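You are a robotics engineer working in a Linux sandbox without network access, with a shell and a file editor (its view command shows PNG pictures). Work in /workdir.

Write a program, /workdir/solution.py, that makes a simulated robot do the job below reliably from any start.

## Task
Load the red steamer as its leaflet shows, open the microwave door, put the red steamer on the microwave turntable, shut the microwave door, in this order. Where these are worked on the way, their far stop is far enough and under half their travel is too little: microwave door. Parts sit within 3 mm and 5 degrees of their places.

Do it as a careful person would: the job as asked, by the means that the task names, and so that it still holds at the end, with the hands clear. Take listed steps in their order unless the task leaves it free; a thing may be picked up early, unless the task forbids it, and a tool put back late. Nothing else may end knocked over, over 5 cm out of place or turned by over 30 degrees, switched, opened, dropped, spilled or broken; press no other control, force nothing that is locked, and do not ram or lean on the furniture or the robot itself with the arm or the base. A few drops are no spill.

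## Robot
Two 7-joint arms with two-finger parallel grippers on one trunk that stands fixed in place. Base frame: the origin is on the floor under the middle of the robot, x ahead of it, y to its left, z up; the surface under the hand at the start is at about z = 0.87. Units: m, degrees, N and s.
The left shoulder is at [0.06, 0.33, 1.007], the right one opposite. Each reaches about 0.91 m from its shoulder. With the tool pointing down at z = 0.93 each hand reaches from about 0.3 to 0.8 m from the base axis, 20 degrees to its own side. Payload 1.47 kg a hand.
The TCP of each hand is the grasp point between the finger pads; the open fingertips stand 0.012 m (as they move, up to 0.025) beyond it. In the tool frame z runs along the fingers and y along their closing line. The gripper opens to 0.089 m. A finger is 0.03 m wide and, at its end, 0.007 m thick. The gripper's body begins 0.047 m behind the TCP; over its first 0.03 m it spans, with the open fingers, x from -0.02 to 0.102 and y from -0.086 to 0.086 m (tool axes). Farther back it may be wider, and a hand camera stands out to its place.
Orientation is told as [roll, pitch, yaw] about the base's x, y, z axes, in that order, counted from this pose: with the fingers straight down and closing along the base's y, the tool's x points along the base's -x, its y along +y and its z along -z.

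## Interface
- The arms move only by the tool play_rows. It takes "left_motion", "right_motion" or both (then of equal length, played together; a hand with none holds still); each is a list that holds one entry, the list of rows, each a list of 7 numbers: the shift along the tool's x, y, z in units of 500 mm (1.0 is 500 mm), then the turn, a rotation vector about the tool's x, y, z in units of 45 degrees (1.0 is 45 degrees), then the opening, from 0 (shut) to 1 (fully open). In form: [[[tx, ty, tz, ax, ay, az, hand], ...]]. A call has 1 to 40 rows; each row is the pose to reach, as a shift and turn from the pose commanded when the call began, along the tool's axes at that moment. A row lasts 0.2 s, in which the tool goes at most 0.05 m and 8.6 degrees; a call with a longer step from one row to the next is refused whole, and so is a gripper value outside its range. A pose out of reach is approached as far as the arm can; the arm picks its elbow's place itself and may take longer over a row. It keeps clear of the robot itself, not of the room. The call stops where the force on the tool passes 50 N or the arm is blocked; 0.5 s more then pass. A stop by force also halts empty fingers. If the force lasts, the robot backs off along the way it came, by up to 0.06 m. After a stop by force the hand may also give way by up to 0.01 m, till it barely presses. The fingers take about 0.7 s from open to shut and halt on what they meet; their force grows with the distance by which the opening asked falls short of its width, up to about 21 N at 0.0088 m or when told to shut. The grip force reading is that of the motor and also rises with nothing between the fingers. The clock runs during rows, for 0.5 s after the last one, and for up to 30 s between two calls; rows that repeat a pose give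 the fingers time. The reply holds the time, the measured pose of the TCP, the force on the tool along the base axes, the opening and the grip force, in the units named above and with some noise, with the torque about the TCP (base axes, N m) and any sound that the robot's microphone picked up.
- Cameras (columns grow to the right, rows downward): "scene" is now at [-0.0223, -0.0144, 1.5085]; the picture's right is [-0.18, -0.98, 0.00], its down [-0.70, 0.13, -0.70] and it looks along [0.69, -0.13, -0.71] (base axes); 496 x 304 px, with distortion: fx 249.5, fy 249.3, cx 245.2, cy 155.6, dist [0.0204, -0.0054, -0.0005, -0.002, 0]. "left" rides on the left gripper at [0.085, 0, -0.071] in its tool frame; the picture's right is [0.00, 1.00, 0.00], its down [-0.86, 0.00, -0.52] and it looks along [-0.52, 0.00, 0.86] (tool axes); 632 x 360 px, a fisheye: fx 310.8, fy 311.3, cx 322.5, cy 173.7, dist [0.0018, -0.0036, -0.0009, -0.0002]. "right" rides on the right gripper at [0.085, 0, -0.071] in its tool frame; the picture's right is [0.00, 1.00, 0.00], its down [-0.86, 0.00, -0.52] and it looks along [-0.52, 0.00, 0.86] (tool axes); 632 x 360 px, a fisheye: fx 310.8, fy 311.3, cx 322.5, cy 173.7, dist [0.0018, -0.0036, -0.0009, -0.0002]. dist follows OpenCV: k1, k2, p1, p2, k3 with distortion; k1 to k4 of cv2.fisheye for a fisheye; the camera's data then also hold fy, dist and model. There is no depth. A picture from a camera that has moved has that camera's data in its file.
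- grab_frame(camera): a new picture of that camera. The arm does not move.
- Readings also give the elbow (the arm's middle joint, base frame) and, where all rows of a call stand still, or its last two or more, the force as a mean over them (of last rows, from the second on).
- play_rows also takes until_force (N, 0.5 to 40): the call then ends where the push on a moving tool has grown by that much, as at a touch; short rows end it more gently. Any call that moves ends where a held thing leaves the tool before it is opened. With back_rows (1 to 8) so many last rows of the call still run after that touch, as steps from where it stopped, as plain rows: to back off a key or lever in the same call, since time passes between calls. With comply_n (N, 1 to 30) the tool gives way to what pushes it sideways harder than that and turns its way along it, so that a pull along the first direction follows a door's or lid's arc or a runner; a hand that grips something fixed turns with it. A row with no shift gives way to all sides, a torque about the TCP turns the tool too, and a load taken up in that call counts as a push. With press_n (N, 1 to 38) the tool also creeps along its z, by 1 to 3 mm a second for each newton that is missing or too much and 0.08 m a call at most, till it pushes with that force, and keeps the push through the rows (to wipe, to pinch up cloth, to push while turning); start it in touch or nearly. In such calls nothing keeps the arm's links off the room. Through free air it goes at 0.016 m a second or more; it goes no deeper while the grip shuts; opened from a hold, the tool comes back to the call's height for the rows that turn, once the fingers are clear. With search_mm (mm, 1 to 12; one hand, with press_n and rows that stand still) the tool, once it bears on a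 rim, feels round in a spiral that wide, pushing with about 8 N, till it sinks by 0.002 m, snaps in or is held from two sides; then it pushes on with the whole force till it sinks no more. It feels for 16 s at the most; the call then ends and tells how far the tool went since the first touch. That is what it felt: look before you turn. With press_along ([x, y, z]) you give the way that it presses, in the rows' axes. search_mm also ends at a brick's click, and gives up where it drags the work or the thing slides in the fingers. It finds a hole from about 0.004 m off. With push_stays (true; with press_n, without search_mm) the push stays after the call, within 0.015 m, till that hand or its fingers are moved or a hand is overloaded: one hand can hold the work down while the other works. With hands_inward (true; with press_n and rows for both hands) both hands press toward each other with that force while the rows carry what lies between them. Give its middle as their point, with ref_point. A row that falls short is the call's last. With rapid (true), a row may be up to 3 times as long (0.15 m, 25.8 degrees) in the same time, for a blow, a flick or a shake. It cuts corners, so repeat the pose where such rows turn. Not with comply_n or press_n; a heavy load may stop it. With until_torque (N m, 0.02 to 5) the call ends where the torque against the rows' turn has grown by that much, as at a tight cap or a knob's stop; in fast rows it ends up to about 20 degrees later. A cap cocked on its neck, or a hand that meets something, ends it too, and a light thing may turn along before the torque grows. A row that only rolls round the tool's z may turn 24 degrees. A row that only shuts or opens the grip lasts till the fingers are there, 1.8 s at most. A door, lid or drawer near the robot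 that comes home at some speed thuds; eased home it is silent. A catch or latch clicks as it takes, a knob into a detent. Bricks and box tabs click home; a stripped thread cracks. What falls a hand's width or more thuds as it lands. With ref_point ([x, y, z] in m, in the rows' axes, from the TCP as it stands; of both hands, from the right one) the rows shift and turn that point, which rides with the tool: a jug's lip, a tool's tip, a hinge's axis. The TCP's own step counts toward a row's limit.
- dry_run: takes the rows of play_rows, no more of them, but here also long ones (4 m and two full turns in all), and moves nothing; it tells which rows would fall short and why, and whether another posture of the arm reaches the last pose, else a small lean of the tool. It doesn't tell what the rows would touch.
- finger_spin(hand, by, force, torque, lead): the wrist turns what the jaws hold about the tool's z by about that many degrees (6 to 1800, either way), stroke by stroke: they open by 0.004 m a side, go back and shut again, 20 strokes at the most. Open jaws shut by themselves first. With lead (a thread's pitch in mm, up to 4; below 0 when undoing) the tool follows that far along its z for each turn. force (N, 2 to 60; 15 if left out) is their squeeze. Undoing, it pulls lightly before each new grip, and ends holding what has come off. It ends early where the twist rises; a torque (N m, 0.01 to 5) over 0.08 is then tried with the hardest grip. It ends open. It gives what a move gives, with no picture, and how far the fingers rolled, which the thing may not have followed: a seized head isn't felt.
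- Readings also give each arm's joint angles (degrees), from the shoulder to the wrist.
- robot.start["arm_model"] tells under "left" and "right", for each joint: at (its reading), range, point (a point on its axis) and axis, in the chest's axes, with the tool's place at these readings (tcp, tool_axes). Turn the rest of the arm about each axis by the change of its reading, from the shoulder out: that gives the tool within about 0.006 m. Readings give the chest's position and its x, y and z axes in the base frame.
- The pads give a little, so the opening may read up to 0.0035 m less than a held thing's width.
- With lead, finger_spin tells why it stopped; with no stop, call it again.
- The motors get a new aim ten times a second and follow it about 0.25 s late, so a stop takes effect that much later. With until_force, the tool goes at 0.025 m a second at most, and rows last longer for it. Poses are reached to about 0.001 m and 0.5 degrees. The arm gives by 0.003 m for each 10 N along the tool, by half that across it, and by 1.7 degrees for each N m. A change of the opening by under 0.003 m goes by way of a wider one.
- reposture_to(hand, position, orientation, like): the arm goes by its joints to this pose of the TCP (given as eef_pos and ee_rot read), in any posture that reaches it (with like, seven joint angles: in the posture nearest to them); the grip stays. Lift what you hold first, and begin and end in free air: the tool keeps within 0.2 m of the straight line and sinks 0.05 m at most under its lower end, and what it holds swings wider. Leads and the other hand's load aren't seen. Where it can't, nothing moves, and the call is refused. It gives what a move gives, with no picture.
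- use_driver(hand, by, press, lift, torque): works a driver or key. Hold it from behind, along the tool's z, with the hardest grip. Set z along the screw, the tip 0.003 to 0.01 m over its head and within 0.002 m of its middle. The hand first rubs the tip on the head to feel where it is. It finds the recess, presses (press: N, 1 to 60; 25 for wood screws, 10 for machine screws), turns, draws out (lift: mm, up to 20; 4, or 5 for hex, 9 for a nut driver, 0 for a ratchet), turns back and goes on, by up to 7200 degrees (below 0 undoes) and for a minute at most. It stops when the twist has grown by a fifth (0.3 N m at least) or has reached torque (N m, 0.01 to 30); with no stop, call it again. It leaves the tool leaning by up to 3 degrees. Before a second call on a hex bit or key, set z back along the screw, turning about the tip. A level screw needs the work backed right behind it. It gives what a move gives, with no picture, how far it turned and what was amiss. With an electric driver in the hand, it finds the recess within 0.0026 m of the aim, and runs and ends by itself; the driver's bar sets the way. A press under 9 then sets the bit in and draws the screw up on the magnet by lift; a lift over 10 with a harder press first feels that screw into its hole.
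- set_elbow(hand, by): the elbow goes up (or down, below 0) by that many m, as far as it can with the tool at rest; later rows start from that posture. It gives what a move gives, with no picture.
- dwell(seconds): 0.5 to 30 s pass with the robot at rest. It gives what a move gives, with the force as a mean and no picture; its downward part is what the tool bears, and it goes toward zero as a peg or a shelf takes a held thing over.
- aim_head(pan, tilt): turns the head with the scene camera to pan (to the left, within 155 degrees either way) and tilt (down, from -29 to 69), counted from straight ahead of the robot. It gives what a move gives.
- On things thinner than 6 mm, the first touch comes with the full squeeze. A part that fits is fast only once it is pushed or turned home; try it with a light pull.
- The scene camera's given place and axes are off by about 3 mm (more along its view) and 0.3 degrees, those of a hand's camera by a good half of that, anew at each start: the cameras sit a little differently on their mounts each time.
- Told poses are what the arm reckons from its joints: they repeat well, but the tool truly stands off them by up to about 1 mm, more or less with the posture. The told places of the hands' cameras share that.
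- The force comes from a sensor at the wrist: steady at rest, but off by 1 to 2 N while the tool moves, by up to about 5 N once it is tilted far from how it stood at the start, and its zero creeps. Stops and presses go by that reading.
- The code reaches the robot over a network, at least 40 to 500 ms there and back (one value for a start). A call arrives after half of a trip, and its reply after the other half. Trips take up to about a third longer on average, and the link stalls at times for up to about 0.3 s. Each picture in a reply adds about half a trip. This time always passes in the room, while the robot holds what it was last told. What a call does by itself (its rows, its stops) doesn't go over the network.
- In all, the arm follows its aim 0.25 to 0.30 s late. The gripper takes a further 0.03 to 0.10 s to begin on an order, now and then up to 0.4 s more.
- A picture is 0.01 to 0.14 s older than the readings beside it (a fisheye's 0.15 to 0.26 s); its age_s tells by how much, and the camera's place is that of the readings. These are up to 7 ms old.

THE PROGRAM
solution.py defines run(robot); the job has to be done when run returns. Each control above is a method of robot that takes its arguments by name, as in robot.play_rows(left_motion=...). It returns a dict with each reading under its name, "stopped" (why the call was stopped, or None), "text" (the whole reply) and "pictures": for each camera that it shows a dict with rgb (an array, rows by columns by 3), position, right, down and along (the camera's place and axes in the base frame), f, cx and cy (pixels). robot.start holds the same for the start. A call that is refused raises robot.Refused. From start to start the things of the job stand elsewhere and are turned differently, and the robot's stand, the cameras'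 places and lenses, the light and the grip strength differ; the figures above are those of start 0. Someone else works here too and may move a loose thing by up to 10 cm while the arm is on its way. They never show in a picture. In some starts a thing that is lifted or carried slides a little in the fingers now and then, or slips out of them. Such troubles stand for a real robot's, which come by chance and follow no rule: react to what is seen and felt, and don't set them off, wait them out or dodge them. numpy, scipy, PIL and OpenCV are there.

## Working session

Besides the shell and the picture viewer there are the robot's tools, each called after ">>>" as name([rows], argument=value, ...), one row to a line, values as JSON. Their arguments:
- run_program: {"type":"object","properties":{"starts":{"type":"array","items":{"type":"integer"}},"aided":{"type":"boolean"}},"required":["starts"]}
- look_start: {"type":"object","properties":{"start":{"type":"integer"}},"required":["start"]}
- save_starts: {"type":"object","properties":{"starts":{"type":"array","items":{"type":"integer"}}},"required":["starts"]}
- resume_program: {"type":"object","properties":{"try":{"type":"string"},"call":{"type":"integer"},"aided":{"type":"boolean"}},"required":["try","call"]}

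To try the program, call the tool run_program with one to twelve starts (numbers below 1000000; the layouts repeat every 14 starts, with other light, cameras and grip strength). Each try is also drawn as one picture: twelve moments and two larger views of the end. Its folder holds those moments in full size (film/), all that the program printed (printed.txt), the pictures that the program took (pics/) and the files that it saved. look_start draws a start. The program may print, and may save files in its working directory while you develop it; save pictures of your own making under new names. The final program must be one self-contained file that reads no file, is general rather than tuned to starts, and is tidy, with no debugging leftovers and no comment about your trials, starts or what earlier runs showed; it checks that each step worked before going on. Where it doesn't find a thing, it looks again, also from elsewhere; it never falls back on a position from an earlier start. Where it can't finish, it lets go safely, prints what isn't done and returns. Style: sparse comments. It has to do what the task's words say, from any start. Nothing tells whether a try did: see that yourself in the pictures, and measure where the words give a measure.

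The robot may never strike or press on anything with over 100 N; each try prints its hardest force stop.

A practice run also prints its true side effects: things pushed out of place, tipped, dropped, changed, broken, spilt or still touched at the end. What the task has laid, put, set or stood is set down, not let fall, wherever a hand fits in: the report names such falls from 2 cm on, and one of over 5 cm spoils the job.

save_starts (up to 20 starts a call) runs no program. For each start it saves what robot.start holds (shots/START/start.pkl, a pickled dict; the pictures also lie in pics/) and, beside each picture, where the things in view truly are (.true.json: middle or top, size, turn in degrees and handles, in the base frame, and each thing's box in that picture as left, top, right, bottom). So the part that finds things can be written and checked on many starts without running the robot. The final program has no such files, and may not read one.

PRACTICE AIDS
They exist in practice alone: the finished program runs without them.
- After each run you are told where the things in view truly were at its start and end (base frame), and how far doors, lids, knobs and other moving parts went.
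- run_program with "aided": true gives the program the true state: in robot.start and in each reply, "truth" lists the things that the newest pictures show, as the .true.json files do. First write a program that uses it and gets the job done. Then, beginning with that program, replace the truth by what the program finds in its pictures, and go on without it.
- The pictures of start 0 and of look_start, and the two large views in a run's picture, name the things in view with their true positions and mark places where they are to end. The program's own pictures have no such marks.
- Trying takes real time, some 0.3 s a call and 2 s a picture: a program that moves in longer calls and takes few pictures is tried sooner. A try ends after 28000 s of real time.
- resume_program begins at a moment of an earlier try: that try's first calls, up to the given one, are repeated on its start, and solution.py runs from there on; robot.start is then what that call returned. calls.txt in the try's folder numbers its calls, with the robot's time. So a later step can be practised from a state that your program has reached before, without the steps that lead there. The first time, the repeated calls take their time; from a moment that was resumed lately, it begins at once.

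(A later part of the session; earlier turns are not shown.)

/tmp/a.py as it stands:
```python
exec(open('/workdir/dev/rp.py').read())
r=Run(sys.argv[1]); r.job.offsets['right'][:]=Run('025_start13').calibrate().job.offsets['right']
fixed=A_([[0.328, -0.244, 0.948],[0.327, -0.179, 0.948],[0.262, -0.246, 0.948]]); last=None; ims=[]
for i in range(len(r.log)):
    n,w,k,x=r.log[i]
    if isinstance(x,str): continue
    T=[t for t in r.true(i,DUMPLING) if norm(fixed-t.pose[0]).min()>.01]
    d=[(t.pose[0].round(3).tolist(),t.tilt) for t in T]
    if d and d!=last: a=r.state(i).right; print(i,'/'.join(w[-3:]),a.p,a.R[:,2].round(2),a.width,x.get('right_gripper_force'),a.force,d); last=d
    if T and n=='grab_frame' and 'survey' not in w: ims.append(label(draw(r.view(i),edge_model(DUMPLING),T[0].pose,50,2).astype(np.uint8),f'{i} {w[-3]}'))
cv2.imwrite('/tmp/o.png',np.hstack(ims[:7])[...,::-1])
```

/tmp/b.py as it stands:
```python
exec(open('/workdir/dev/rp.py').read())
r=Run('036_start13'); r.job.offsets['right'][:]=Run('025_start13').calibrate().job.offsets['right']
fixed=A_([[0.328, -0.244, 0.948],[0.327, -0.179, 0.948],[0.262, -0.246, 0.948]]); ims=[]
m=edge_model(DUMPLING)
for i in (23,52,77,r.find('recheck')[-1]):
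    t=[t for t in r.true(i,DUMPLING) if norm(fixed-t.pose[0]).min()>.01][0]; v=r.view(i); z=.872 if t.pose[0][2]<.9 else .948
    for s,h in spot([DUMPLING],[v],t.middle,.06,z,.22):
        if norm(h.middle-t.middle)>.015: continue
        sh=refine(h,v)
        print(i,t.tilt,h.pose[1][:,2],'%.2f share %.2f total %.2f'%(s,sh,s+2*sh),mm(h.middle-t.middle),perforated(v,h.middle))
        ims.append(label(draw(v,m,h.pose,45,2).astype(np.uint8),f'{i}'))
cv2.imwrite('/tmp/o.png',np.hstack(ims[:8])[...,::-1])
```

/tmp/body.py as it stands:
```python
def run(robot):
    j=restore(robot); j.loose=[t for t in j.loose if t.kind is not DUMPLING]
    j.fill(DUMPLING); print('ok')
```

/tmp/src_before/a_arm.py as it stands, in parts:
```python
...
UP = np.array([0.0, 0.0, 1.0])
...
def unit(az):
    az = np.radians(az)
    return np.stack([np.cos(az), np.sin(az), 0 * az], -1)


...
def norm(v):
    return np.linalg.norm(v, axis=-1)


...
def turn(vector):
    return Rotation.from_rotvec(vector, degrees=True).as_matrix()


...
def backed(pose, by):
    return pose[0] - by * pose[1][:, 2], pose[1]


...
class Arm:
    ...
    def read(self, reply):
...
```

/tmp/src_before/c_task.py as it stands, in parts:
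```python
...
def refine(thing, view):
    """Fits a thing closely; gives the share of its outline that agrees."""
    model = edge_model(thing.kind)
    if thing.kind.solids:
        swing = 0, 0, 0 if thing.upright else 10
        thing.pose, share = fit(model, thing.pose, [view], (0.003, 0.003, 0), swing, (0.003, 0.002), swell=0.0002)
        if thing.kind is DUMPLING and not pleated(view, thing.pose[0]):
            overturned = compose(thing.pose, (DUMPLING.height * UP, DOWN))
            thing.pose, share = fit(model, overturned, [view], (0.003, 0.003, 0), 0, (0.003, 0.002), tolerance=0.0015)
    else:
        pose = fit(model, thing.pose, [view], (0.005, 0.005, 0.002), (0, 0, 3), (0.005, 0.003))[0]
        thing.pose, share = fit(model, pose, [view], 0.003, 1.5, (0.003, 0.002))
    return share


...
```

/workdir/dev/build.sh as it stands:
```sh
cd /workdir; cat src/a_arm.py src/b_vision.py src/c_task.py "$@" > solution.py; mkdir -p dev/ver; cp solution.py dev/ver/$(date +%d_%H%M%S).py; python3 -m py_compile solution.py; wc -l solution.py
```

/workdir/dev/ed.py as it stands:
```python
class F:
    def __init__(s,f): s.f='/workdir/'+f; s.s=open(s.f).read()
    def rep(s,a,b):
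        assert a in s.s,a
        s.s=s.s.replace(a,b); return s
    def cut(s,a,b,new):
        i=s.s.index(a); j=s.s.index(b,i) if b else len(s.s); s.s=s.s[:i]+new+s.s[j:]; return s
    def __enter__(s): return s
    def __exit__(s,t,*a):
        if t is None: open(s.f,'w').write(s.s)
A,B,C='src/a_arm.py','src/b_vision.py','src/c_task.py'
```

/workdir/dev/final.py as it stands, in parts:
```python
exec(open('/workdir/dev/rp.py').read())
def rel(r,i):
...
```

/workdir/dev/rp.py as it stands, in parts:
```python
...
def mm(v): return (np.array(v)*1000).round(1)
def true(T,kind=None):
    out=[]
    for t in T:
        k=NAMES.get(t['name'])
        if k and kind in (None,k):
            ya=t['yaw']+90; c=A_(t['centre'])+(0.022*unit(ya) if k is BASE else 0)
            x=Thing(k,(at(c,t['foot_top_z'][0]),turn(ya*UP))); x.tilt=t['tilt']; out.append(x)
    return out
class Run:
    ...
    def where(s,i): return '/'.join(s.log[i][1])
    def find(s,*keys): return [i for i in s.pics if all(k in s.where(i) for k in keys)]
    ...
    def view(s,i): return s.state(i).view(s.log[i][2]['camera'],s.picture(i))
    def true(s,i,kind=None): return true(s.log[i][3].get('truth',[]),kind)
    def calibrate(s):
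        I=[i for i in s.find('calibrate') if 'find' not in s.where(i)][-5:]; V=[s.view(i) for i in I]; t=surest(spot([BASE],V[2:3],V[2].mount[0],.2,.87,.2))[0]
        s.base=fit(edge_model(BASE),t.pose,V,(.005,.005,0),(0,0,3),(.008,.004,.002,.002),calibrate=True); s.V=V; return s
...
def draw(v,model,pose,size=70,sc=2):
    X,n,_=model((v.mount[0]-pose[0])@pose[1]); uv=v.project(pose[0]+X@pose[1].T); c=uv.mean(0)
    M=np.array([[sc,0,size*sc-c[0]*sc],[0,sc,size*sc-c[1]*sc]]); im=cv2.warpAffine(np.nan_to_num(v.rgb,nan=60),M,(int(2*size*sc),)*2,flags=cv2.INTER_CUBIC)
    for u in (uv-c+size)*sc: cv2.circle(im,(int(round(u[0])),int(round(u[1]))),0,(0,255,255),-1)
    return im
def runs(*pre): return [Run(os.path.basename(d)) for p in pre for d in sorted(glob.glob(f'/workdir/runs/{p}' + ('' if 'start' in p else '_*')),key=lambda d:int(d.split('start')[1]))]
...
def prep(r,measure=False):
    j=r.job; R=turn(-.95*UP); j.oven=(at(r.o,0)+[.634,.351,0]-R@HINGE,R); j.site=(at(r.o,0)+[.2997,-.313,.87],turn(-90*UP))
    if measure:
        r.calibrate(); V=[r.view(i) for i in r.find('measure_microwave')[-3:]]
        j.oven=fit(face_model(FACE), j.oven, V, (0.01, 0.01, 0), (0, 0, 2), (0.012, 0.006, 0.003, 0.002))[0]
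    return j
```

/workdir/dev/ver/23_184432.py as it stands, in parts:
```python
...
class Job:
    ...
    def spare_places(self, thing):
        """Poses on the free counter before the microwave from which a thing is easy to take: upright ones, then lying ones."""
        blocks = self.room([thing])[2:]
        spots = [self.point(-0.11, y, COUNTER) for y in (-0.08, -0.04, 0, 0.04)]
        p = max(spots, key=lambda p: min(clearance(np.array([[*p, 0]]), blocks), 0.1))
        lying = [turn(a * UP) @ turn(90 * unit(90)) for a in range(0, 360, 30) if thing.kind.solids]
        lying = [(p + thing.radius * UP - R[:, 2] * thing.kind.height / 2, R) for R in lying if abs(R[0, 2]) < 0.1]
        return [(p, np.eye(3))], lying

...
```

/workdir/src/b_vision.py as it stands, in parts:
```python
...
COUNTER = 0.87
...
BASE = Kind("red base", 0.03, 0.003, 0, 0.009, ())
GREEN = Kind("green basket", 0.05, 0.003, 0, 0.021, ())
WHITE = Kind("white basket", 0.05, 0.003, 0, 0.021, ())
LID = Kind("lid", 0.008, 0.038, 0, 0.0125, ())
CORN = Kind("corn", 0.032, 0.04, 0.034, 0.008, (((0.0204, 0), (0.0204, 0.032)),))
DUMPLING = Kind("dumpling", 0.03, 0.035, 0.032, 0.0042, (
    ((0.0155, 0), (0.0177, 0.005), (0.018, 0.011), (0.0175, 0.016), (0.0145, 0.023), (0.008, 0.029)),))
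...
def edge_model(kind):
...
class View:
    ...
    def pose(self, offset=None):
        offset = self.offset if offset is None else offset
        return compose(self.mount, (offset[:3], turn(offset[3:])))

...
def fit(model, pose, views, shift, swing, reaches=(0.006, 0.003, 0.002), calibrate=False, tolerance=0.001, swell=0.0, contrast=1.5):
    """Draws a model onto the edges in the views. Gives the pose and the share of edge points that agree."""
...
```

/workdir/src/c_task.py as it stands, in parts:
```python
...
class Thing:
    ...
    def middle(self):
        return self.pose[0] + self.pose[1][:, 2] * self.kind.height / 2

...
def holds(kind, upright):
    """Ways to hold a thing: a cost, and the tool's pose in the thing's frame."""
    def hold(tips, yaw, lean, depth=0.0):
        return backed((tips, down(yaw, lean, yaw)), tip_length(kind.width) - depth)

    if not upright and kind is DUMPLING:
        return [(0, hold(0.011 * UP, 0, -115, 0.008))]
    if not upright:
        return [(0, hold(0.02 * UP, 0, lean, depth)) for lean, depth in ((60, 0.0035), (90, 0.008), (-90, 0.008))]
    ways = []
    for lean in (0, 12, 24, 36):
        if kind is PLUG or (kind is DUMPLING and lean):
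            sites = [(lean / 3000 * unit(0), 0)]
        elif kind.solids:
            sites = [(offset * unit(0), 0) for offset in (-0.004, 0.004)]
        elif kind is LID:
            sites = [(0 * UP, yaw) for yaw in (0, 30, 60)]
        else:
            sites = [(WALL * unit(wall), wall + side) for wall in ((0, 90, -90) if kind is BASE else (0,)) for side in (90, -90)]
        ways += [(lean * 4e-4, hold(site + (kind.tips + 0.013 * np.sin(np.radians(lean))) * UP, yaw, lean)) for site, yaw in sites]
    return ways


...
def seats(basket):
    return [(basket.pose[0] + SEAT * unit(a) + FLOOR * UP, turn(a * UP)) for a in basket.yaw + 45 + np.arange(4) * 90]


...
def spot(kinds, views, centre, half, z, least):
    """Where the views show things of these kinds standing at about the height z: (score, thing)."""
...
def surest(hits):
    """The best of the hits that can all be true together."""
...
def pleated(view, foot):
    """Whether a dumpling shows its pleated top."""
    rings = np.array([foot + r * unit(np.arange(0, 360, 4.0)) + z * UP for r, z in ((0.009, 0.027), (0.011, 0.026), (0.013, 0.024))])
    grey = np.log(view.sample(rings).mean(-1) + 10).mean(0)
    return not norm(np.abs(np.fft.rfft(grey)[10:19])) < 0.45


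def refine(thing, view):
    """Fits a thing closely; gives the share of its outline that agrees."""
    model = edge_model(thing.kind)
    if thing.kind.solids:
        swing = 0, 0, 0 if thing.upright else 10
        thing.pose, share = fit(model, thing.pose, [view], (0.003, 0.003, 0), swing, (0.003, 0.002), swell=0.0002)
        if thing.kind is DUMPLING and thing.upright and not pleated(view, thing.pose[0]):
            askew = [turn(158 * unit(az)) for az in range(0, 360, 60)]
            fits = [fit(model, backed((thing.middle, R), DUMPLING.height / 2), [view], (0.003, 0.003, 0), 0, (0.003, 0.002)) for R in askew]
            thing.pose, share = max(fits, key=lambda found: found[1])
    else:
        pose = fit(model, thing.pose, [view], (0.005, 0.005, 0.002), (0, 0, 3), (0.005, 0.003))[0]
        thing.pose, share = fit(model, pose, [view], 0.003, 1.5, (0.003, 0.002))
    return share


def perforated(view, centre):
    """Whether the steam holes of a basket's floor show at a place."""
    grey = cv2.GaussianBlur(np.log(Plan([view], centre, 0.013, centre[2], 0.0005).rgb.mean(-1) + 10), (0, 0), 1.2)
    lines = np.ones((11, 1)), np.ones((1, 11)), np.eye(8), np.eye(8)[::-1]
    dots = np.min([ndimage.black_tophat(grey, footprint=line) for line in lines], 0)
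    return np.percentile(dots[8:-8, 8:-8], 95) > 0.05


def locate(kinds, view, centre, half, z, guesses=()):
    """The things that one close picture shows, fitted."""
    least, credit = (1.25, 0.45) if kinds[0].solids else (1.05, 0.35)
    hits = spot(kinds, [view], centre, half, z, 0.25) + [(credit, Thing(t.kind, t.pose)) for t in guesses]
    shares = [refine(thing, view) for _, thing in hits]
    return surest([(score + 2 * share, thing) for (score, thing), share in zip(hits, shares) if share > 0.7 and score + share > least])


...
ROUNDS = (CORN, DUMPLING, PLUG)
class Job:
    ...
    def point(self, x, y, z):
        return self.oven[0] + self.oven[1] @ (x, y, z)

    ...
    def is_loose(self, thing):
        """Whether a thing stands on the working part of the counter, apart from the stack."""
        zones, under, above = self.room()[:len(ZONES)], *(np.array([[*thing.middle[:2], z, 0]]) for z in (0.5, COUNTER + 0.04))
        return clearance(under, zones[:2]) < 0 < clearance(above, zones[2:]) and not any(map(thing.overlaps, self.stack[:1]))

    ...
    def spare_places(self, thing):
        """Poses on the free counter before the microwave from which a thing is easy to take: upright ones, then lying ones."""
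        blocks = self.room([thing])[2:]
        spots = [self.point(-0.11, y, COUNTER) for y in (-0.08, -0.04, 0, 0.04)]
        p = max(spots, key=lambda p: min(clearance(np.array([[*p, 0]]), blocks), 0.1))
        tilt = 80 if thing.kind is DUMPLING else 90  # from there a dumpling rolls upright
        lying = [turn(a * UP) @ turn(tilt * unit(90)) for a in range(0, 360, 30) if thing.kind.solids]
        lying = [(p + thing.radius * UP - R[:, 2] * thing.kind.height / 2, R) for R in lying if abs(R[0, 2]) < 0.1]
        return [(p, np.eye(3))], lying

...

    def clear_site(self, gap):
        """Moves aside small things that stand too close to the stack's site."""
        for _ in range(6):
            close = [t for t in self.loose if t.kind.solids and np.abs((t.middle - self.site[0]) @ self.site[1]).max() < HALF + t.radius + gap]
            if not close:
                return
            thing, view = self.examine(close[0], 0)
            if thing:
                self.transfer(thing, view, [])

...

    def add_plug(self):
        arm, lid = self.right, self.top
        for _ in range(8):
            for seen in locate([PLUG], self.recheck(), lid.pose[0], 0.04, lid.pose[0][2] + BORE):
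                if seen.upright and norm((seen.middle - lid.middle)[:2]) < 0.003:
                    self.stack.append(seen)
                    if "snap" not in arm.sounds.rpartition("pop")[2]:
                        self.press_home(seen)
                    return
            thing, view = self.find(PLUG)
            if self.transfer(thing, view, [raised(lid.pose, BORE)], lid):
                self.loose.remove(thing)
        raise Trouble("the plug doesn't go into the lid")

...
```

```bash
cd /workdir && export OMP_NUM_THREADS=1 && cat > /tmp/e.py <<'E'
exec(open('/workdir/dev/ed.py').read())
with F(C) as f:
    f.rep('''        return [(0, hold(0.011 * UP, 0, -115, 0.008))]
''','''        return [(0, hold(height * UP, 0, lean, 0.0085)) for height, lean in ((0.02, 60), (0.011, 90), (0.011, -90), (0.011, -115))]
''')
    f.rep('''        tilt = 80 if thing.kind is DUMPLING else 90  # from there a dumpling rolls upright
        lying = [turn(a * UP) @ turn(tilt * unit(90)) for''','''        lying = [turn(a * UP) @ turn(90 * unit(90)) for''')
E
python3 /tmp/e.py; cat > dev/reg.py <<'E'
"""locate() on all logged examine/recheck pictures and surveys against the truth"""
exec(open('/workdir/dev/rp.py').read())
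def check(r,i,found,T,centre,rad,tag,tol=.003):
    for t in found:
        x=[u for u in T if u.kind is t.kind and norm((u.middle-t.middle)[:2])<(tol if u.tilt<30 else .012)]
        if not x or (x[0].tilt<30)!=t.upright: print(r.name,i,tag,'FALSE' if not x else 'POSE',t.kind.name,t.upright,t.middle.round(3),[u.kind.name for u in T if norm((u.middle-t.middle)[:2])<.02])
    for u in T:
        if norm((u.middle-centre)[:2])<rad and not any(t.kind is u.kind and norm((u.middle-t.middle)[:2])<.012 for t in found): print(r.name,i,tag,'MISS',u.kind.name,u.tilt,u.middle.round(3))
n=0; t0=time.time()
for r in runs(*sys.argv[1:]):
    if r.name.endswith('start107'): continue
    j=prep(r); r.calibrate()
    I=r.find('prepare/survey'); V=[r.view(i) for i in I]
    sq=surest(spot([BASE,GREEN,WHITE,LID],V,j.point(-.2,-.6,0),(.3,.55),COUNTER+.002,.28))
    T={tuple(t.middle.round(2)):t for i in I for t in r.true(i) if t.kind.solids}
    check(r,I[0],[t for t in surest(spot(ROUNDS,V,j.point(-.09,-.27,0),(.35,.35),COUNTER+.002,.34)) if j.is_loose(t) and not any(map(t.overlaps,sq))],list(T.values()),j.site[0],9,'survey',.008)
    for i in r.pics:
        w=r.where(i)
        if 'examine' in w and ('fill' in w or 'add_plug' in w or 'clear_site' in w):
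            v=r.view(i); c=v.mount[0]+v.mount[1][:,2]*(v.mount[0][2]-.9)/-v.mount[1][2,2]; j.stack=[Thing(BASE,j.site)]
            check(r,i,[t for t in locate(ROUNDS,v,c,.14,COUNTER+.002) if j.is_loose(t)],[t for t in r.true(i) if t.kind.solids and t.pose[0][2]<.89],c,.03,'examine'); n+=1
        elif 'fill/recheck' in w:
            B=[t for t in r.true(i) if t.kind in (GREEN,WHITE) and t.pose[0][2]>.885]; b=max(B,key=lambda t:t.pose[0][2]); k=CORN if b.kind is GREEN else DUMPLING; v=r.view(i); free=seats(b)
            ins=locate([k],v,b.pose[0],.085,free[0][0][2],[Thing(k,s) for s in free])
            ins=[t for t in ins if np.abs((t.middle-b.middle)@b.pose[1]).max()<.055 and (k is CORN or not perforated(v,t.middle))]
            check(r,i,ins,[t for t in r.true(i,k) if t.pose[0][2]>.89],b.middle,.07,'basket'); n+=1
print(n,time.time()-t0)
E
(python3 dev/reg.py 034 2>&1 > /tmp/o1 &  python3 dev/reg.py 030 2>&1 > /tmp/o2; wait); cat /tmp/o1 /tmp/o2
```

```text
034_start126 3 survey FALSE vent plug True [ 0.241 -0.645  0.885] []
034_start126 117 examine FALSE dumpling True [ 0.624 -0.234  0.887] ['dumpling']
034_start126 246 examine FALSE dumpling False [ 0.623 -0.238  0.89 ] ['dumpling']
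034_start126 310 examine FALSE dumpling False [ 0.62  -0.238  0.89 ] ['dumpling']
034_start126 365 examine FALSE dumpling False [ 0.519 -0.249  0.89 ] ['dumpling']
034_start127 2 survey FALSE dumpling False [ 0.276 -0.373  0.89 ] []
034_start127 2 survey FALSE dumpling False [ 0.278 -0.31   0.89 ] []
034_start127 2 survey FALSE dumpling False [ 0.405 -0.424  0.89 ] []
034_start127 2 survey FALSE dumpling False [ 0.354 -0.426  0.89 ] []
034_start127 2 survey FALSE dumpling False [ 0.273 -0.608  0.89 ] []
034_start127 2 survey FALSE dumpling False [ 0.279 -0.644  0.89 ] []
034_start127 314 examine FALSE dumpling False [ 0.555 -0.411  0.89 ] ['dumpling']
034_start128 2 survey FALSE dumpling False [ 0.28  -0.395  0.89 ] []
034_start128 2 survey FALSE dumpling False [ 0.284 -0.333  0.89 ] []
034_start128 2 survey FALSE dumpling False [ 0.764 -0.205  0.89 ] []
034_start129 3 survey FALSE dumpling False [ 0.22  -0.241  0.89 ] []
034_start129 3 survey FALSE dumpling False [ 0.231 -0.21   0.89 ] []
034_start129 3 survey FALSE dumpling False [ 0.231 -0.274  0.89 ] []
034_start129 276 examine FALSE dumpling False [ 0.696 -0.176  0.89 ] ['dumpling']
034_start131 2 survey FALSE dumpling False [ 0.766 -0.183  0.89 ] []
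034_start131 154 examine FALSE dumpling True [ 0.734 -0.302  0.887] ['dumpling']
034_start132 2 survey FALSE dumpling False [ 0.244 -0.246  0.89 ] []
034_start132 2 survey FALSE dumpling False [ 0.255 -0.279  0.89 ] []
034_start132 2 survey FALSE dumpling False [ 0.255 -0.216  0.89 ] []
034_start132 2 survey FALSE dumpling False [ 0.233 -0.552  0.89 ] []
034_start132 108 examine FALSE dumpling False [ 0.77  -0.23   0.887] []
034_start133 2 survey FALSE dumpling False [ 0.278 -0.24   0.89 ] []
034_start133 2 survey FALSE dumpling False [ 0.289 -0.209  0.89 ] []
034_start133 229 examine FALSE dumpling False [ 0.566 -0.106  0.89 ] ['dumpling']
034_start133 391 examine FALSE dumpling False [ 0.773 -0.241  0.89 ] []
034_start134 2 survey FALSE dumpling False [ 0.256 -0.269  0.89 ] []
034_start134 2 survey FALSE dumpling False [ 0.226 -0.535  0.89 ] []
034_start134 2 survey FALSE dumpling False [ 0.266 -0.238  0.89 ] []
034_start134 2 survey FALSE dumpling False [ 0.266 -0.301  0.89 ] []
034_start135 2 survey FALSE dumpling False [ 0.267 -0.471  0.89 ] []
034_start135 2 survey FALSE dumpling False [ 0.734 -0.383  0.89 ] []
034_start135 2 survey FALSE dumpling False [ 0.28  -0.439  0.89 ] []
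034_start135 2 survey FALSE dumpling False [ 0.277 -0.502  0.89 ] []
034_start136 2 survey FALSE dumpling False [ 0.318 -0.359  0.89 ] []
034_start136 262 examine FALSE dumpling False [ 0.603 -0.254  0.89 ] ['dumpling']
034_start136 353 examine POSE dumpling False [ 0.605 -0.185  0.89 ] ['dumpling']
034_start136 410 examine FALSE dumpling True [ 0.605 -0.25   0.887] ['dumpling']
034_start138 2 survey FALSE dumpling False [ 0.244 -0.375  0.89 ] []
034_start138 71 examine FALSE dumpling False [ 0.549 -0.237  0.89 ] ['dumpling']
034_start138 134 examine FALSE dumpling False [ 0.559 -0.352  0.89 ] ['dumpling']
034_start138 335 examine FALSE dumpling False [ 0.556 -0.24   0.89 ] ['dumpling']
034_start139 2 survey FALSE dumpling False [ 0.293 -0.389  0.89 ] []
034_start139 2 survey FALSE dumpling False [ 0.241 -0.293  0.89 ] []
249 259.21139550209045
030_start112 3 survey FALSE vent plug True [ 0.241 -0.646  0.885] []
030_start112 272 examine FALSE dumpling False [ 0.623 -0.239  0.89 ] ['dumpling']
030_start112 335 examine FALSE dumpling False [ 0.619 -0.239  0.89 ] ['dumpling']
030_start112 392 examine FALSE dumpling False [ 0.52 -0.25  0.89] ['dumpling']
030_start113 2 survey FALSE dumpling False [ 0.277 -0.307  0.89 ] []
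030_start113 2 survey FALSE dumpling False [ 0.28  -0.371  0.89 ] []
030_start113 102 examine FALSE dumpling False [ 0.562 -0.419  0.89 ] ['dumpling']
030_start113 128 basket FALSE corn True [ 0.328 -0.276  0.92 ] ['corn']
030_start113 155 basket FALSE corn True [ 0.328 -0.342  0.92 ] ['corn']
030_start113 155 basket FALSE corn True [ 0.328 -0.276  0.92 ] ['corn']
030_start113 184 basket FALSE corn True [ 0.263 -0.341  0.92 ] ['corn']
030_start113 212 basket FALSE corn True [ 0.263 -0.341  0.92 ] ['corn']
030_start113 212 basket FALSE corn True [ 0.328 -0.276  0.92 ] ['corn']
030_start113 316 basket FALSE dumpling True [ 0.327 -0.344  0.963] ['dumpling']
030_start113 316 basket FALSE dumpling True [ 0.327 -0.277  0.963] ['dumpling']
030_start113 344 basket FALSE dumpling True [ 0.328 -0.344  0.963] ['dumpling']
030_start113 372 basket FALSE dumpling True [ 0.328 -0.343  0.963] ['dumpling']
030_start113 372 basket MISS dumpling 0 [ 0.26  -0.281  0.963]
030_start114 2 survey FALSE dumpling False [ 0.28  -0.393  0.89 ] []
030_start114 2 survey FALSE dumpling False [ 0.283 -0.33   0.89 ] []
030_start114 189 examine FALSE dumpling False [ 0.558 -0.412  0.89 ] ['dumpling']
030_start115 2 survey FALSE dumpling True [ 0.229 -0.24   0.887] []
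030_start115 2 survey FALSE dumpling False [ 0.23  -0.273  0.89 ] []
030_start115 2 survey FALSE dumpling False [ 0.23  -0.209  0.89 ] []
030_start116 2 survey FALSE dumpling False [ 0.23  -0.319  0.89 ] []
030_start116 2 survey FALSE dumpling False [ 0.229 -0.382  0.89 ] []
030_start116 2 survey FALSE dumpling False [ 0.234 -0.625  0.89 ] []
030_start116 101 examine FALSE corn True [ 0.614 -0.297  0.888] ['corn']
030_start116 101 examine FALSE vent plug True [ 0.536 -0.344  0.885] ['vent plug']
030_start116 101 examine FALSE dumpling True [ 0.553 -0.297  0.887] ['dumpling']
030_start116 101 examine FALSE dumpling True [ 0.554 -0.236  0.887] ['dumpling']
030_start116 127 basket FALSE corn True [ 0.329 -0.284  0.92 ] ['corn']
030_start116 129 examine FALSE corn True [ 0.74  -0.23   0.888] ['corn']
030_start116 156 basket FALSE corn True [ 0.33  -0.283  0.92 ] ['corn']
030_start116 158 examine FALSE corn True [ 0.493 -0.433  0.888] ['corn']
030_start116 158 examine FALSE dumpling True [ 0.553 -0.419  0.887] ['dumpling']
030_start116 158 examine FALSE dumpling False [ 0.55  -0.305  0.89 ] ['dumpling']
030_start116 186 basket FALSE corn True [ 0.329 -0.284  0.92 ] ['corn']
030_start116 188 examine FALSE corn True [ 0.724 -0.375  0.888] ['corn']
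030_start116 188 examine FALSE dumpling True [ 0.738 -0.462  0.887] ['dumpling']
030_start116 217 basket FALSE corn True [ 0.329 -0.284  0.92 ] ['corn']
030_start116 217 basket FALSE corn True [ 0.264 -0.283  0.92 ] ['corn']
030_start116 251 examine FALSE dumpling True [ 0.737 -0.464  0.887] ['dumpling']
030_start116 278 basket FALSE dumpling True [ 0.331 -0.283  0.963] ['dumpling']
030_start116 280 examine FALSE dumpling True [ 0.553 -0.419  0.887] ['dumpling']
030_start116 307 basket FALSE dumpling True [ 0.331 -0.283  0.963] ['dumpling']
030_start116 307 basket FALSE dumpling True [ 0.263 -0.348  0.963] ['dumpling']
030_start116 309 examine FALSE dumpling True [ 0.553 -0.298  0.887] ['dumpling']
030_start116 309 examine FALSE vent plug True [ 0.536 -0.344  0.885] ['vent plug']
030_start116 309 examine FALSE dumpling True [ 0.553 -0.237  0.887] ['dumpling']
030_start116 309 examine FALSE dumpling False [ 0.449 -0.275  0.89 ] []
030_start116 335 basket FALSE dumpling True [ 0.263 -0.348  0.963] ['dumpling']
030_start116 337 examine FALSE dumpling True [ 0.554 -0.236  0.887] ['dumpling']
030_start116 337 examine FALSE vent plug True [ 0.537 -0.344  0.885] ['vent plug']
030_start116 362 basket FALSE dumpling True [ 0.331 -0.283  0.963] ['dumpling']
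030_start116 362 basket FALSE dumpling True [ 0.263 -0.348  0.963] ['dumpling']
030_start116 362 basket FALSE dumpling True [ 0.265 -0.281  0.963] ['dumpling']
030_start117 2 survey FALSE dumpling False [ 0.25 -0.3   0.89] []
030_start117 2 survey FALSE dumpling False [ 0.259 -0.334  0.89 ] []
030_start117 2 survey FALSE dumpling False [ 0.263 -0.27   0.89 ] []
030_start118 2 survey FALSE dumpling False [ 0.255 -0.279  0.89 ] []
030_start118 2 survey FALSE dumpling False [ 0.244 -0.246  0.89 ] []
030_start118 2 survey FALSE dumpling False [ 0.256 -0.215  0.89 ] []
030_start118 171 examine FALSE dumpling False [ 0.768 -0.229  0.887] []
030_start120 3 survey FALSE dumpling False [ 0.26  -0.268  0.89 ] []
030_start120 3 survey FALSE dumpling False [ 0.229 -0.535  0.89 ] []
030_start120 3 survey FALSE dumpling False [ 0.269 -0.237  0.89 ] []
030_start120 109 examine FALSE dumpling True [ 0.554 -0.314  0.887] ['dumpling']
030_start120 138 examine FALSE dumpling True [ 0.557 -0.314  0.887] ['dumpling']
030_start120 138 examine FALSE corn True [ 0.748 -0.307  0.888] ['corn']
030_start120 163 basket FALSE corn True [ 0.265 -0.242  0.92 ] ['corn']
030_start120 165 examine FALSE corn True [ 0.75  -0.307  0.888] ['corn']
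030_start120 189 basket FALSE corn True [ 0.329 -0.241  0.92 ] ['corn']
030_start120 192 examine FALSE dumpling True [ 0.718 -0.183  0.887] ['dumpling']
030_start120 220 basket FALSE corn True [ 0.329 -0.241  0.92 ] ['corn']
030_start120 284 examine FALSE dumpling True [ 0.556 -0.314  0.887] ['dumpling']
030_start120 313 examine FALSE vent plug True [ 0.517 -0.086  0.885] ['vent plug']
030_start120 339 basket FALSE dumpling True [ 0.327 -0.242  0.963] ['dumpling']
030_start120 367 examine FALSE dumpling True [ 0.555 -0.131  0.887] ['dumpling']
030_start121 2 survey FALSE dumpling False [ 0.266 -0.469  0.89 ] []
030_start121 135 examine FALSE corn True [ 0.612 -0.449  0.888] ['corn']
030_start123 2 survey FALSE dumpling False [ 0.769 -0.277  0.89 ] []
030_start123 2 survey FALSE dumpling False [ 0.27  -0.336  0.89 ] []
030_start123 2 survey FALSE dumpling False [ 0.259 -0.398  0.89 ] []
030_start123 103 examine FALSE dumpling False [ 0.615 -0.301  0.89 ] ['dumpling']
030_start123 128 basket FALSE corn True [ 0.329 -0.283  0.92 ] ['corn']
030_start123 130 examine FALSE dumpling False [ 0.509 -0.253  0.89 ] ['dumpling']
030_start123 203 examine FALSE dumpling False [ 0.518 -0.366  0.89 ] ['dumpling']
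030_start123 244 examine FALSE corn True [ 0.737 -0.227  0.888] ['corn']
030_start123 310 examine FALSE dumpling True [ 0.611 -0.308  0.887] ['dumpling']
030_start123 365 examine FALSE dumpling True [ 0.504 -0.26   0.887] ['dumpling']
030_start124 2 survey FALSE dumpling False [ 0.243 -0.375  0.89 ] []
030_start124 107 examine FALSE dumpling False [ 0.55  -0.238  0.89 ] ['dumpling']
030_start124 228 examine FALSE dumpling False [ 0.56 -0.36  0.89] ['dumpling']
030_start124 257 examine FALSE dumpling False [ 0.56  -0.237  0.89 ] ['dumpling']
030_start124 257 examine FALSE dumpling False [ 0.56  -0.352  0.89 ] ['dumpling']
030_start124 346 examine POSE dumpling False [ 0.555 -0.233  0.89 ] ['dumpling']
030_start125 2 survey FALSE dumpling False [ 0.73  -0.138  0.89 ] []
030_start125 2 survey FALSE dumpling False [ 0.241 -0.293  0.89 ] []
030_start125 106 examine FALSE corn True [ 0.613 -0.254  0.888] ['corn']
030_start125 106 examine FALSE corn True [ 0.612 -0.314  0.888] ['corn']
030_start125 133 examine FALSE dumpling True [ 0.732 -0.366  0.887] ['dumpling']
030_start125 188 examine FALSE dumpling True [ 0.761 -0.238  0.887] ['dumpling']
030_start125 251 examine FALSE dumpling True [ 0.736 -0.363  0.887] ['dumpling']
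250 259.40619826316833
```

```bash
cd /workdir && export OMP_NUM_THREADS=1 && cp /tmp/src_before/b_vision.py src/b_vision.py && grep -c contrast src/b_vision.py; cat > /tmp/c.py <<'E'
exec(open('/workdir/dev/rp.py').read())
m=edge_model(DUMPLING); out=[]
def both(v,h):
    f=lambda pose,sw,c:fit(m,pose,[v],(.003,.003,0),(0,0,sw),(.003,.002),swell=.0002,contrast=c)
    pose,s=f(h.pose,0,1.5); s5=f(h.pose,0,4.5)[1]; mid=Thing(DUMPLING,pose).middle
    if s5>.9: return s,s5,0,0
    L=[max(f(backed((mid+dz*UP,turn(t*unit(az))),.015),12,4.5)[1] for az in range(0,360,st)) for t,st,dz in ((97,30,.002),(158,60,0))]
    return s,s5,*L
for r in runs(*sys.argv[1:]):
    if r.name.startswith('036'): r.job.offsets['right'][:]=Run('025_start13').calibrate().job.offsets['right']
    else: r.calibrate()
    for i in r.pics:
        w=r.where(i)
        if not ('examine' in w and 'fill' in w or 'fill/recheck' in w): continue
        v=r.view(i); z=.872 if 'examine' in w else .948; c=v.mount[0]+v.mount[1][:,2]*(v.mount[0][2]-z-.03)/-v.mount[1][2,2]
        T=[t for t in r.true(i,DUMPLING) if abs(t.pose[0][2]-z)<.015 and norm((t.middle-c)[:2])<(.03 if z<.9 else .07)]
        if not T: continue
        for s,h in spot([DUMPLING],[v],c,.085,z,.25):
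            t=min(T,key=lambda t:norm(t.middle-h.middle))
            if norm((t.middle-h.middle)[:2])<.012:
                b=both(v,h); out.append(b)
                if t.tilt>30 or max(b[2:])>b[1]-.02: print(r.name,i,z,t.tilt,'score %.2f up %.2f up5 %.2f lying %.2f over %.2f'%(s,*b),mm(h.middle-t.middle)[:2])
print(len(out),np.percentile([b[1] for b in out],[2,5,10,25,50]))
E
(python3 /tmp/c.py 036 034 2>&1 > /tmp/o1 &  python3 /tmp/c.py 030 2>&1 > /tmp/o2; wait); cat /tmp/o1 /tmp/o2
```

```text
2
036_start13 2 0.948 0 score 0.64 up 0.75 up5 0.75 lying 0.88 over 0.98 [-1.7 -3.9]
036_start13 23 0.872 158 score 0.53 up 0.56 up5 0.56 lying 0.74 over 1.00 [ 0.8 -1.6]
036_start13 52 0.872 97 score 0.48 up 0.75 up5 0.67 lying 1.00 over 0.85 [-0.5  2. ]
036_start13 77 0.872 97 score 0.49 up 0.82 up5 0.71 lying 0.98 over 0.81 [-0.7  2.5]
036_start13 104 0.948 97 score 0.49 up 0.64 up5 0.64 lying 0.96 over 0.69 [-0. -0.]
187 [0.7353 0.9107 0.9286 0.9643 1.    ]
030_start113 372 0.948 0 score 0.54 up 0.59 up5 0.59 lying 0.80 over 0.84 [5.4 2.9]
030_start120 282 0.948 0 score 0.66 up 0.86 up5 0.86 lying 0.88 over 0.88 [-3.9  1.3]
030_start120 311 0.948 0 score 0.64 up 0.67 up5 0.67 lying 0.73 over 0.91 [-4.4 -2.8]
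030_start123 417 0.948 0 score 0.59 up 0.86 up5 0.86 lying 0.80 over 0.93 [-0.1 -1.9]
175 [0.8829 0.9464 0.9464 0.9732 1.    ]
```

```bash
cd /workdir && export OMP_NUM_THREADS=1 && cat > /tmp/e.py <<'E'
exec(open('/workdir/dev/ed.py').read())
with F(C) as f:
    f.cut('''        if thing.kind is DUMPLING and thing.upright and not pleated''','''    else:
        pose = fit(model, thing.pose, [view], (0.005, 0.005, 0.002)''','''        if thing.kind is DUMPLING and not pleated(view, thing.pose[0]):
            thing.pose, share = tumbled(thing, view, 158)
        elif thing.kind is DUMPLING and share < 0.9:
            on_its_side = tumbled(thing, view, 97)
            if on_its_side[1] > 0.92:
                thing.pose, share = on_its_side
''')
    f.rep('''def refine(thing, view):''','''def tumbled(dumpling, view, tilt):
    """The best fit of a dumpling that rests at a tilt."""
    poses = [backed((dumpling.middle + 0.001 * UP, turn(tilt * unit(az))), DUMPLING.height / 2) for az in range(0, 360, 30)]
    fits = [fit(edge_model(DUMPLING), pose, [view], (0.003, 0.003, 0), (0, 0, 12), (0.003, 0.002), swell=0.0002, contrast=4.5) for pose in poses]
    return max(fits, key=lambda found: found[1])


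def refine(thing, view):''')
E
python3 /tmp/e.py; sed -i "s/tol=.003/tol=.0045/" dev/reg.py; (python3 dev/reg.py 034 2>&1 > /tmp/o1 &  python3 dev/reg.py 030 2>&1 > /tmp/o2; wait); cat /tmp/o1 /tmp/o2; python3 /tmp/b.py
```

```text
034_start126 3 survey FALSE vent plug True [ 0.241 -0.645  0.885] []
034_start126 246 examine FALSE dumpling False [ 0.623 -0.237  0.888] ['dumpling']
034_start126 310 examine FALSE dumpling False [ 0.621 -0.237  0.888] ['dumpling']
034_start127 2 survey FALSE dumpling True [ 0.403 -0.426  0.887] []
034_start129 3 survey FALSE dumpling True [ 0.231 -0.242  0.887] []
034_start129 276 examine POSE dumpling False [ 0.701 -0.169  0.888] ['dumpling']
034_start132 2 survey FALSE vent plug True [ 0.261 -0.274  0.885] []
034_start132 2 survey FALSE dumpling True [ 0.254 -0.247  0.887] []
034_start132 2 survey FALSE vent plug False [ 0.227 -0.551  0.885] []
034_start132 138 examine POSE dumpling False [ 0.575 -0.221  0.888] ['dumpling']
034_start132 196 examine POSE dumpling False [ 0.576 -0.223  0.888] ['dumpling']
034_start134 2 survey FALSE dumpling True [ 0.268 -0.269  0.887] []
034_start134 2 survey FALSE dumpling True [ 0.23  -0.538  0.887] []
034_start135 2 survey FALSE dumpling True [ 0.265 -0.47   0.887] []
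034_start136 262 examine POSE dumpling False [ 0.607 -0.246  0.888] ['dumpling']
034_start136 353 examine FALSE dumpling False [ 0.606 -0.192  0.888] ['dumpling']
034_start138 71 examine POSE dumpling False [ 0.553 -0.231  0.888] ['dumpling']
034_start139 2 survey FALSE dumpling True [ 0.294 -0.389  0.887] []
034_start139 161 examine POSE dumpling False [ 0.737 -0.369  0.888] ['dumpling']
249 225.27923488616943
030_start112 3 survey FALSE vent plug True [ 0.241 -0.646  0.885] []
030_start112 272 examine FALSE dumpling False [ 0.623 -0.238  0.888] ['dumpling']
030_start112 335 examine POSE dumpling False [ 0.623 -0.231  0.888] ['dumpling']
030_start113 102 examine FALSE dumpling False [ 0.561 -0.418  0.888] ['dumpling']
030_start113 372 basket MISS dumpling 0 [ 0.26  -0.281  0.963]
030_start115 2 survey FALSE dumpling True [ 0.229 -0.24   0.887] []
030_start116 129 examine FALSE corn True [ 0.74  -0.23   0.888] ['corn']
030_start116 158 examine FALSE dumpling False [ 0.55  -0.304  0.888] ['dumpling']
030_start116 251 examine FALSE dumpling True [ 0.737 -0.464  0.887] ['dumpling']
030_start117 2 survey FALSE dumpling True [ 0.247 -0.302  0.887] []
030_start118 2 survey FALSE vent plug False [ 0.259 -0.277  0.885] []
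030_start118 2 survey FALSE dumpling True [ 0.255 -0.247  0.887] []
030_start120 3 survey FALSE dumpling True [ 0.233 -0.536  0.887] []
030_start120 192 examine FALSE dumpling True [ 0.718 -0.183  0.887] ['dumpling']
030_start121 2 survey FALSE dumpling True [ 0.277 -0.469  0.887] []
030_start124 107 examine FALSE dumpling False [ 0.551 -0.238  0.888] ['dumpling']
030_start124 346 examine FALSE dumpling False [ 0.557 -0.239  0.888] ['dumpling']
030_start125 133 examine FALSE dumpling True [ 0.732 -0.366  0.887] ['dumpling']
030_start125 188 examine FALSE dumpling True [ 0.761 -0.238  0.887] ['dumpling']
030_start125 251 examine FALSE dumpling True [ 0.736 -0.363  0.887] ['dumpling']
250 223.34095931053162
23 158 [ 0.0373  0.3727 -0.9272] 0.54 share 1.00 total 2.54 [1.9 2.8 5. ] False
52 97 [ 0.4191 -0.8997 -0.1219] 0.48 share 1.00 total 2.48 [ 0.8 -0.1  7. ] False
77 97 [ 0.4182 -0.9001 -0.1219] 0.51 share 0.98 total 2.47 [ 0.3 -0.2  7. ] False
104 97 [-0.9851 -0.1217 -0.1219] 0.49 share 0.96 total 2.42 [-0.2  0.1  5. ] False
```

```bash
cd /workdir && export OMP_NUM_THREADS=1 && cat > /tmp/d.py <<'E'
exec(open('/workdir/dev/rp.py').read())
ims=[]; m=edge_model(DUMPLING)
for name,I in (('034_start126',(246,310)),('034_start129',(276,)),('034_start132',(138,196)),('034_start136',(262,353)),('034_start138',(71,)),('030_start124',(346,)),('030_start112',(335,))):
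    r=Run(name).calibrate()
    for i in I:
        v=r.view(i); c=v.mount[0]+v.mount[1][:,2]*(v.mount[0][2]-.9)/-v.mount[1][2,2]
        for t in locate([DUMPLING],v,c,.14,COUNTER+.002):
            if not t.upright:
                print(name,i,norm((t.middle-c)[:2]).round(3),t.pose[1][2,2].round(2)); ims.append(draw(v,m,t.pose,35,2))
cv2.imwrite('/tmp/o.png',np.hstack(ims[:10])[...,::-1])
E
python3 /tmp/d.py
```

```text
034_start126 246 0.12 -0.12
034_start126 310 0.137 -0.12
034_start129 276 0.162 -0.12
034_start132 138 0.129 -0.12
034_start132 196 0.133 -0.12
034_start136 262 0.139 -0.12
034_start136 353 0.116 -0.12
034_start138 71 0.159 -0.12
030_start124 346 0.116 -0.12
030_start112 335 0.144 -0.12[ WARN:0@5.234] global loadsave.cpp:1063 imwrite_ Unsupported depth image for selected encoder is fallbacked to CV_8U.
```

View /tmp/o.png

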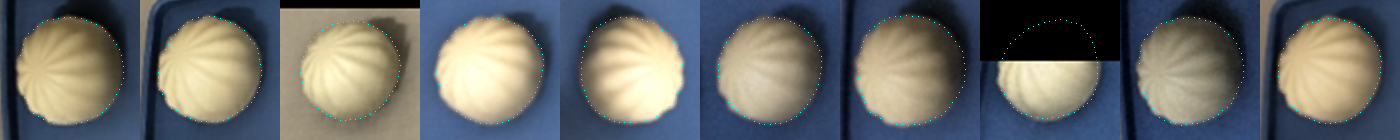

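```bash
cd /workdir && export OMP_NUM_THREADS=1 && cat > /tmp/e.py <<'E'
exec(open('/workdir/dev/ed.py').read())
with F(C) as f:
    f.rep('''and share < 0.9:
            on_its_side = tumbled(thing, view, 97)
            if on_its_side[1] > 0.92:''','''and share < 0.95 and norm((thing.middle - view.mount[0])[:2]) < 0.1:
            on_its_side = tumbled(thing, view, 97)
            if on_its_side[1] > max(share, 0.92):''')
E
python3 /tmp/e.py; python3 dev/mk.py 025_start13 364 /tmp/body.py && sh dev/build.sh dev/exp.py
```

```text
[ 0.2949 -0.213   0.87  ] -90.07439766447477 ['red base', 'green basket', 'corn', 'corn', 'corn', 'corn', 'white basket', 'dumpling', 'dumpling', 'dumpling'] 13
1511 solution.py
```

>>> resume_program(try="025_start13", call=365, aided=true)

```text
start 13: the program ran to its end; ended at 715 s after 83 calls; force stops 0; side effects: none; picture: runs/037_start13/film.png
truly, at the start (base frame, m): red steamer middle [0.315, -0.273, 0.885], turned -75.0 degrees; green steamer basket middle [0.323, -0.488, 0.899], turned -93.0 degrees; corn piece middle [0.714, -0.168, 0.886], turned -38.0 degrees; corn piece middle [0.595, -0.183, 0.89], turned -39.0 degrees; corn piece middle [0.615, -0.256, 0.89], turned -90.0 degrees; corn piece middle [0.615, -0.317, 0.89], turned -90.0 degrees; white steamer basket middle [0.313, -0.658, 0.899], turned -93.0 degrees; dumpling middle [0.509, -0.186, 0.889], turned 114.0 degrees; dumpling middle [0.738, -0.369, 0.885], turned 132.0 degrees; dumpling middle [0.765, -0.241, 0.885], turned 123.0 degrees; dumpling middle [0.555, -0.317, 0.889], turned -90.0 degrees; red steamer lid middle [0.302, -0.828, 0.888], turned -93.0 degrees; white vent plug middle [0.527, -0.256, 0.887], turned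 -101.0 degrees; microwave door middle [0.638, 0.254, 1.039], turned to 0.0 degrees (shut 0.0, open 100.0); power level key middle [0.615, 0.02, 1.096], slid to -0.0 (shut 0.0, open 0.001); one key middle [0.615, 0.034, 1.076], slid to -0.0 (shut 0.0, open 0.001)
truly, at the end (base frame, m): red steamer middle [0.294, -0.191, 0.885], turned -180.0 degrees; green steamer basket middle [0.295, -0.212, 0.919], turned -90.0 degrees; white steamer basket middle [0.294, -0.213, 0.963], turned 0.0 degrees; dumpling middle [0.327, -0.245, 0.963], turned 56.0 degrees; dumpling middle [0.326, -0.18, 0.963], turned -167.0 degrees; dumpling middle [0.257, -0.182, 0.964], turned 69.0 degrees; dumpling middle [0.261, -0.247, 0.963], turned -90.0 degrees; red steamer lid middle [0.302, -0.828, 0.888], turned -93.0 degrees; white vent plug middle [0.527, -0.256, 0.887], turned -101.0 degrees; microwave door middle [0.638, 0.254, 1.039], turned to 0.0 degrees (shut 0.0, open 100.0); lunch tray middle [0.56, -0.225, 0.876], turned -90.0 degrees; mug middle [0.53, -0.44, 0.917], turned -125.0 degrees; reheat key middle [0.614, -0.017, 1.094], slid to -0.0 (shut 0.0, open 0.001); hot drink key middle [0.614, -0.017, 1.068], slid to -0.0 (shut 0.0, open 0.001); baked potato key middle [0.614, -0.017, 1.023], slid to -0.0 (shut 0.0, open 0.001); ready meal key middle [0.614, -0.017, 1.0], slid to -0.0 (shut 0.0, open 0.001)
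truly, parts that move: microwave door turns from 0 (shut) to 100 (open) degrees: 0 at the start, 0 to 0 on the way, 0 at the end; power level key slides from 0 (shut) to 1 (open) mm: -0 at the start, -0 to -0 on the way, -0 at the end; one key slides from 0 (shut) to 1 (open) mm: -0 at the start, -0 to -0 on the way, -0 at the end; reheat key slides from 0 (shut) to 1 (open) mm: -0 at the start, -0 to -0 on the way, -0 at the end; hot drink key slides from 0 (shut) to 1 (open) mm: -0 at the start, -0 to -0 on the way, -0 at the end; ready meal key slides from 0 (shut) to 1 (open) mm: -0 at the start, -0 to -0 on the way, -0 at the end; oats key slides from 0 (shut) to 1 (open) mm: -0 at the start, -0 to -0 on the way, -0 at the end; clock key slides from 0 (shut) to 1 (open) mm: -0 at the start, -0 to -0 on the way, -0 at the end
ok
```

```bash
cd /workdir && export OMP_NUM_THREADS=1 && python3 dev/story.py 037; cp /tmp/a.py dev/dump.py; python3 dev/dump.py 037_start13
```

```text
037_start13  |fill@0 rSePTLorePTLor
0 look/travel/swing_to [ 0.2629 -0.2278  1.0834] [ 0.46  0.23 -0.86] 0.0884 0.2 [0.  0.2 0.6] [([0.495, -0.155, 0.868], 158)]
34 pick/grip/play [ 0.4974 -0.1425  0.9079] [-0.05 -0.69 -0.72] 0.0328 2.8 [-0.01 -0.23  0.26] [([0.496, -0.156, 0.868], 158)]
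36 put/move/play [ 0.4973 -0.1423  0.978 ] [-0.05 -0.69 -0.72] 0.0328 2.3 [-0.2 -0.2  0.3] [([0.496, -0.155, 0.938], 158)]
37 put/travel/swing_to [ 0.4998 -0.1103  1.178 ] [ 0.29 -0.47 -0.83] 0.0328 2.6 [-0.2  0.2 -0.2] [([0.504, -0.119, 1.136], 165)]
38 put/travel/swing_to [ 0.5019 -0.0454  1.1783] [ 0.32 -0.28 -0.9 ] 0.0328 2.0 [-0.2 -0.2  0.4] [([0.507, -0.055, 1.134], 139)]
39 put/travel/swing_to [ 0.5019 -0.0116  0.9773] [-0.   -0.42 -0.91] 0.0328 2.1 [-0.2 -0.1  0.3] [([0.503, -0.025, 0.93], 131)]
40 put/move/play [ 0.502  -0.0128  0.9765] [-0.   -0.43 -0.9 ] 0.0328 2.0 [ 0.2 -0.1  0.4] [([0.503, -0.026, 0.929], 130)]
41 put/move/play [ 0.5014 -0.0124  0.9623] [ 0.   -0.42 -0.91] 0.0328 2.5 [ 0.2 -0.2  0.1] [([0.503, -0.026, 0.915], 131)]
42 settle/move/play [ 0.5019 -0.0112  0.9628] [-0.   -0.42 -0.91] 0.0328 2.0 [0.  0.  0.2] [([0.503, -0.024, 0.915], 131)]
43 settle/move/play [ 0.5022 -0.0128  0.9619] [-0.   -0.42 -0.91] 0.0328 2.2 [0.  0.  0.4] [([0.504, -0.026, 0.914], 131)]
44 lower/touch/play [ 0.5022 -0.0115  0.916 ] [ 0.   -0.42 -0.91] 0.0328 1.9 [ 0.  -0.1  0.6] [([0.503, -0.025, 0.869], 131)]
45 lower/touch/play [ 0.5017 -0.0124  0.9023] [-0.   -0.42 -0.91] 0.0325 1.6 [-0.3 -0.1  1.3] [([0.503, -0.025, 0.858], 132)]
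64 pick/grip/play [ 0.5044 -0.0208  0.9036] [ 0.  0. -1.] 0.0333 2.5 [ 0.04 -0.16  0.97] [([0.504, -0.025, 0.858], 132)]
66 put/move/play [ 0.5042 -0.0205  0.9737] [ 0.  0. -1.] 0.0333 2.2 [0.2 0.2 0.2] [([0.504, -0.025, 0.928], 132)]
67 put/travel/swing_to [ 0.2645 -0.1816  1.0518] [-0.  0. -1.] 0.0333 2.9 [-0.1  0.   0.5] [([0.259, -0.18, 1.006], 132)]
70 put/move/play [ 0.2648 -0.1813  1.0369] [-0. -0. -1.] 0.0333 2.0 [0.1 0.1 0.3] [([0.26, -0.18, 0.991], 132)]
72 settle/move/play [ 0.2637 -0.1814  1.0368] [-0. -0. -1.] 0.0333 1.8 [ 0.  -0.1  0.4] [([0.259, -0.18, 0.991], 132)]
73 lower/touch/play [ 0.2646 -0.1812  0.9912] [-0. -0. -1.] 0.0333 2.4 [0.2 0.1 0.4] [([0.26, -0.18, 0.945], 132)]
74 lower/touch/play [ 0.2653 -0.1815  0.9812] [-0. -0. -1.] 0.0333 1.9 [0.  0.1 0.5] [([0.26, -0.179, 0.937], 132)]
75 lower/touch/play [ 0.2646 -0.1811  0.9796] [-0. -0. -1.] 0.0333 1.5 [0.4 0.3 0.5] [([0.259, -0.179, 0.936], 131)]
76 lower/touch/play [ 0.265  -0.1816  0.9778] [-0. -0. -1.] 0.0333 2.1 [ 0.4 -0.1  1. ] [([0.26, -0.18, 0.936], 130)]
77 lower/touch/play [ 0.264 -0.181  0.977] [-0. -0. -1.] 0.0333 2.8 [ 1.1 -0.9  3.9] [([0.259, -0.179, 0.935], 131)]
78 let_go/grip/play [ 0.2639 -0.1817  0.9761] [-0. -0. -1.] 0.0408 0.1 [0.21 0.85 3.38] [([0.257, -0.181, 0.936], 131)]
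79 let_go/move/play [ 0.2636 -0.1814  1.0344] [-0. -0. -1.] 0.0408 0.1 [0.  0.  0.6] [([0.257, -0.182, 0.936], 132)]
```

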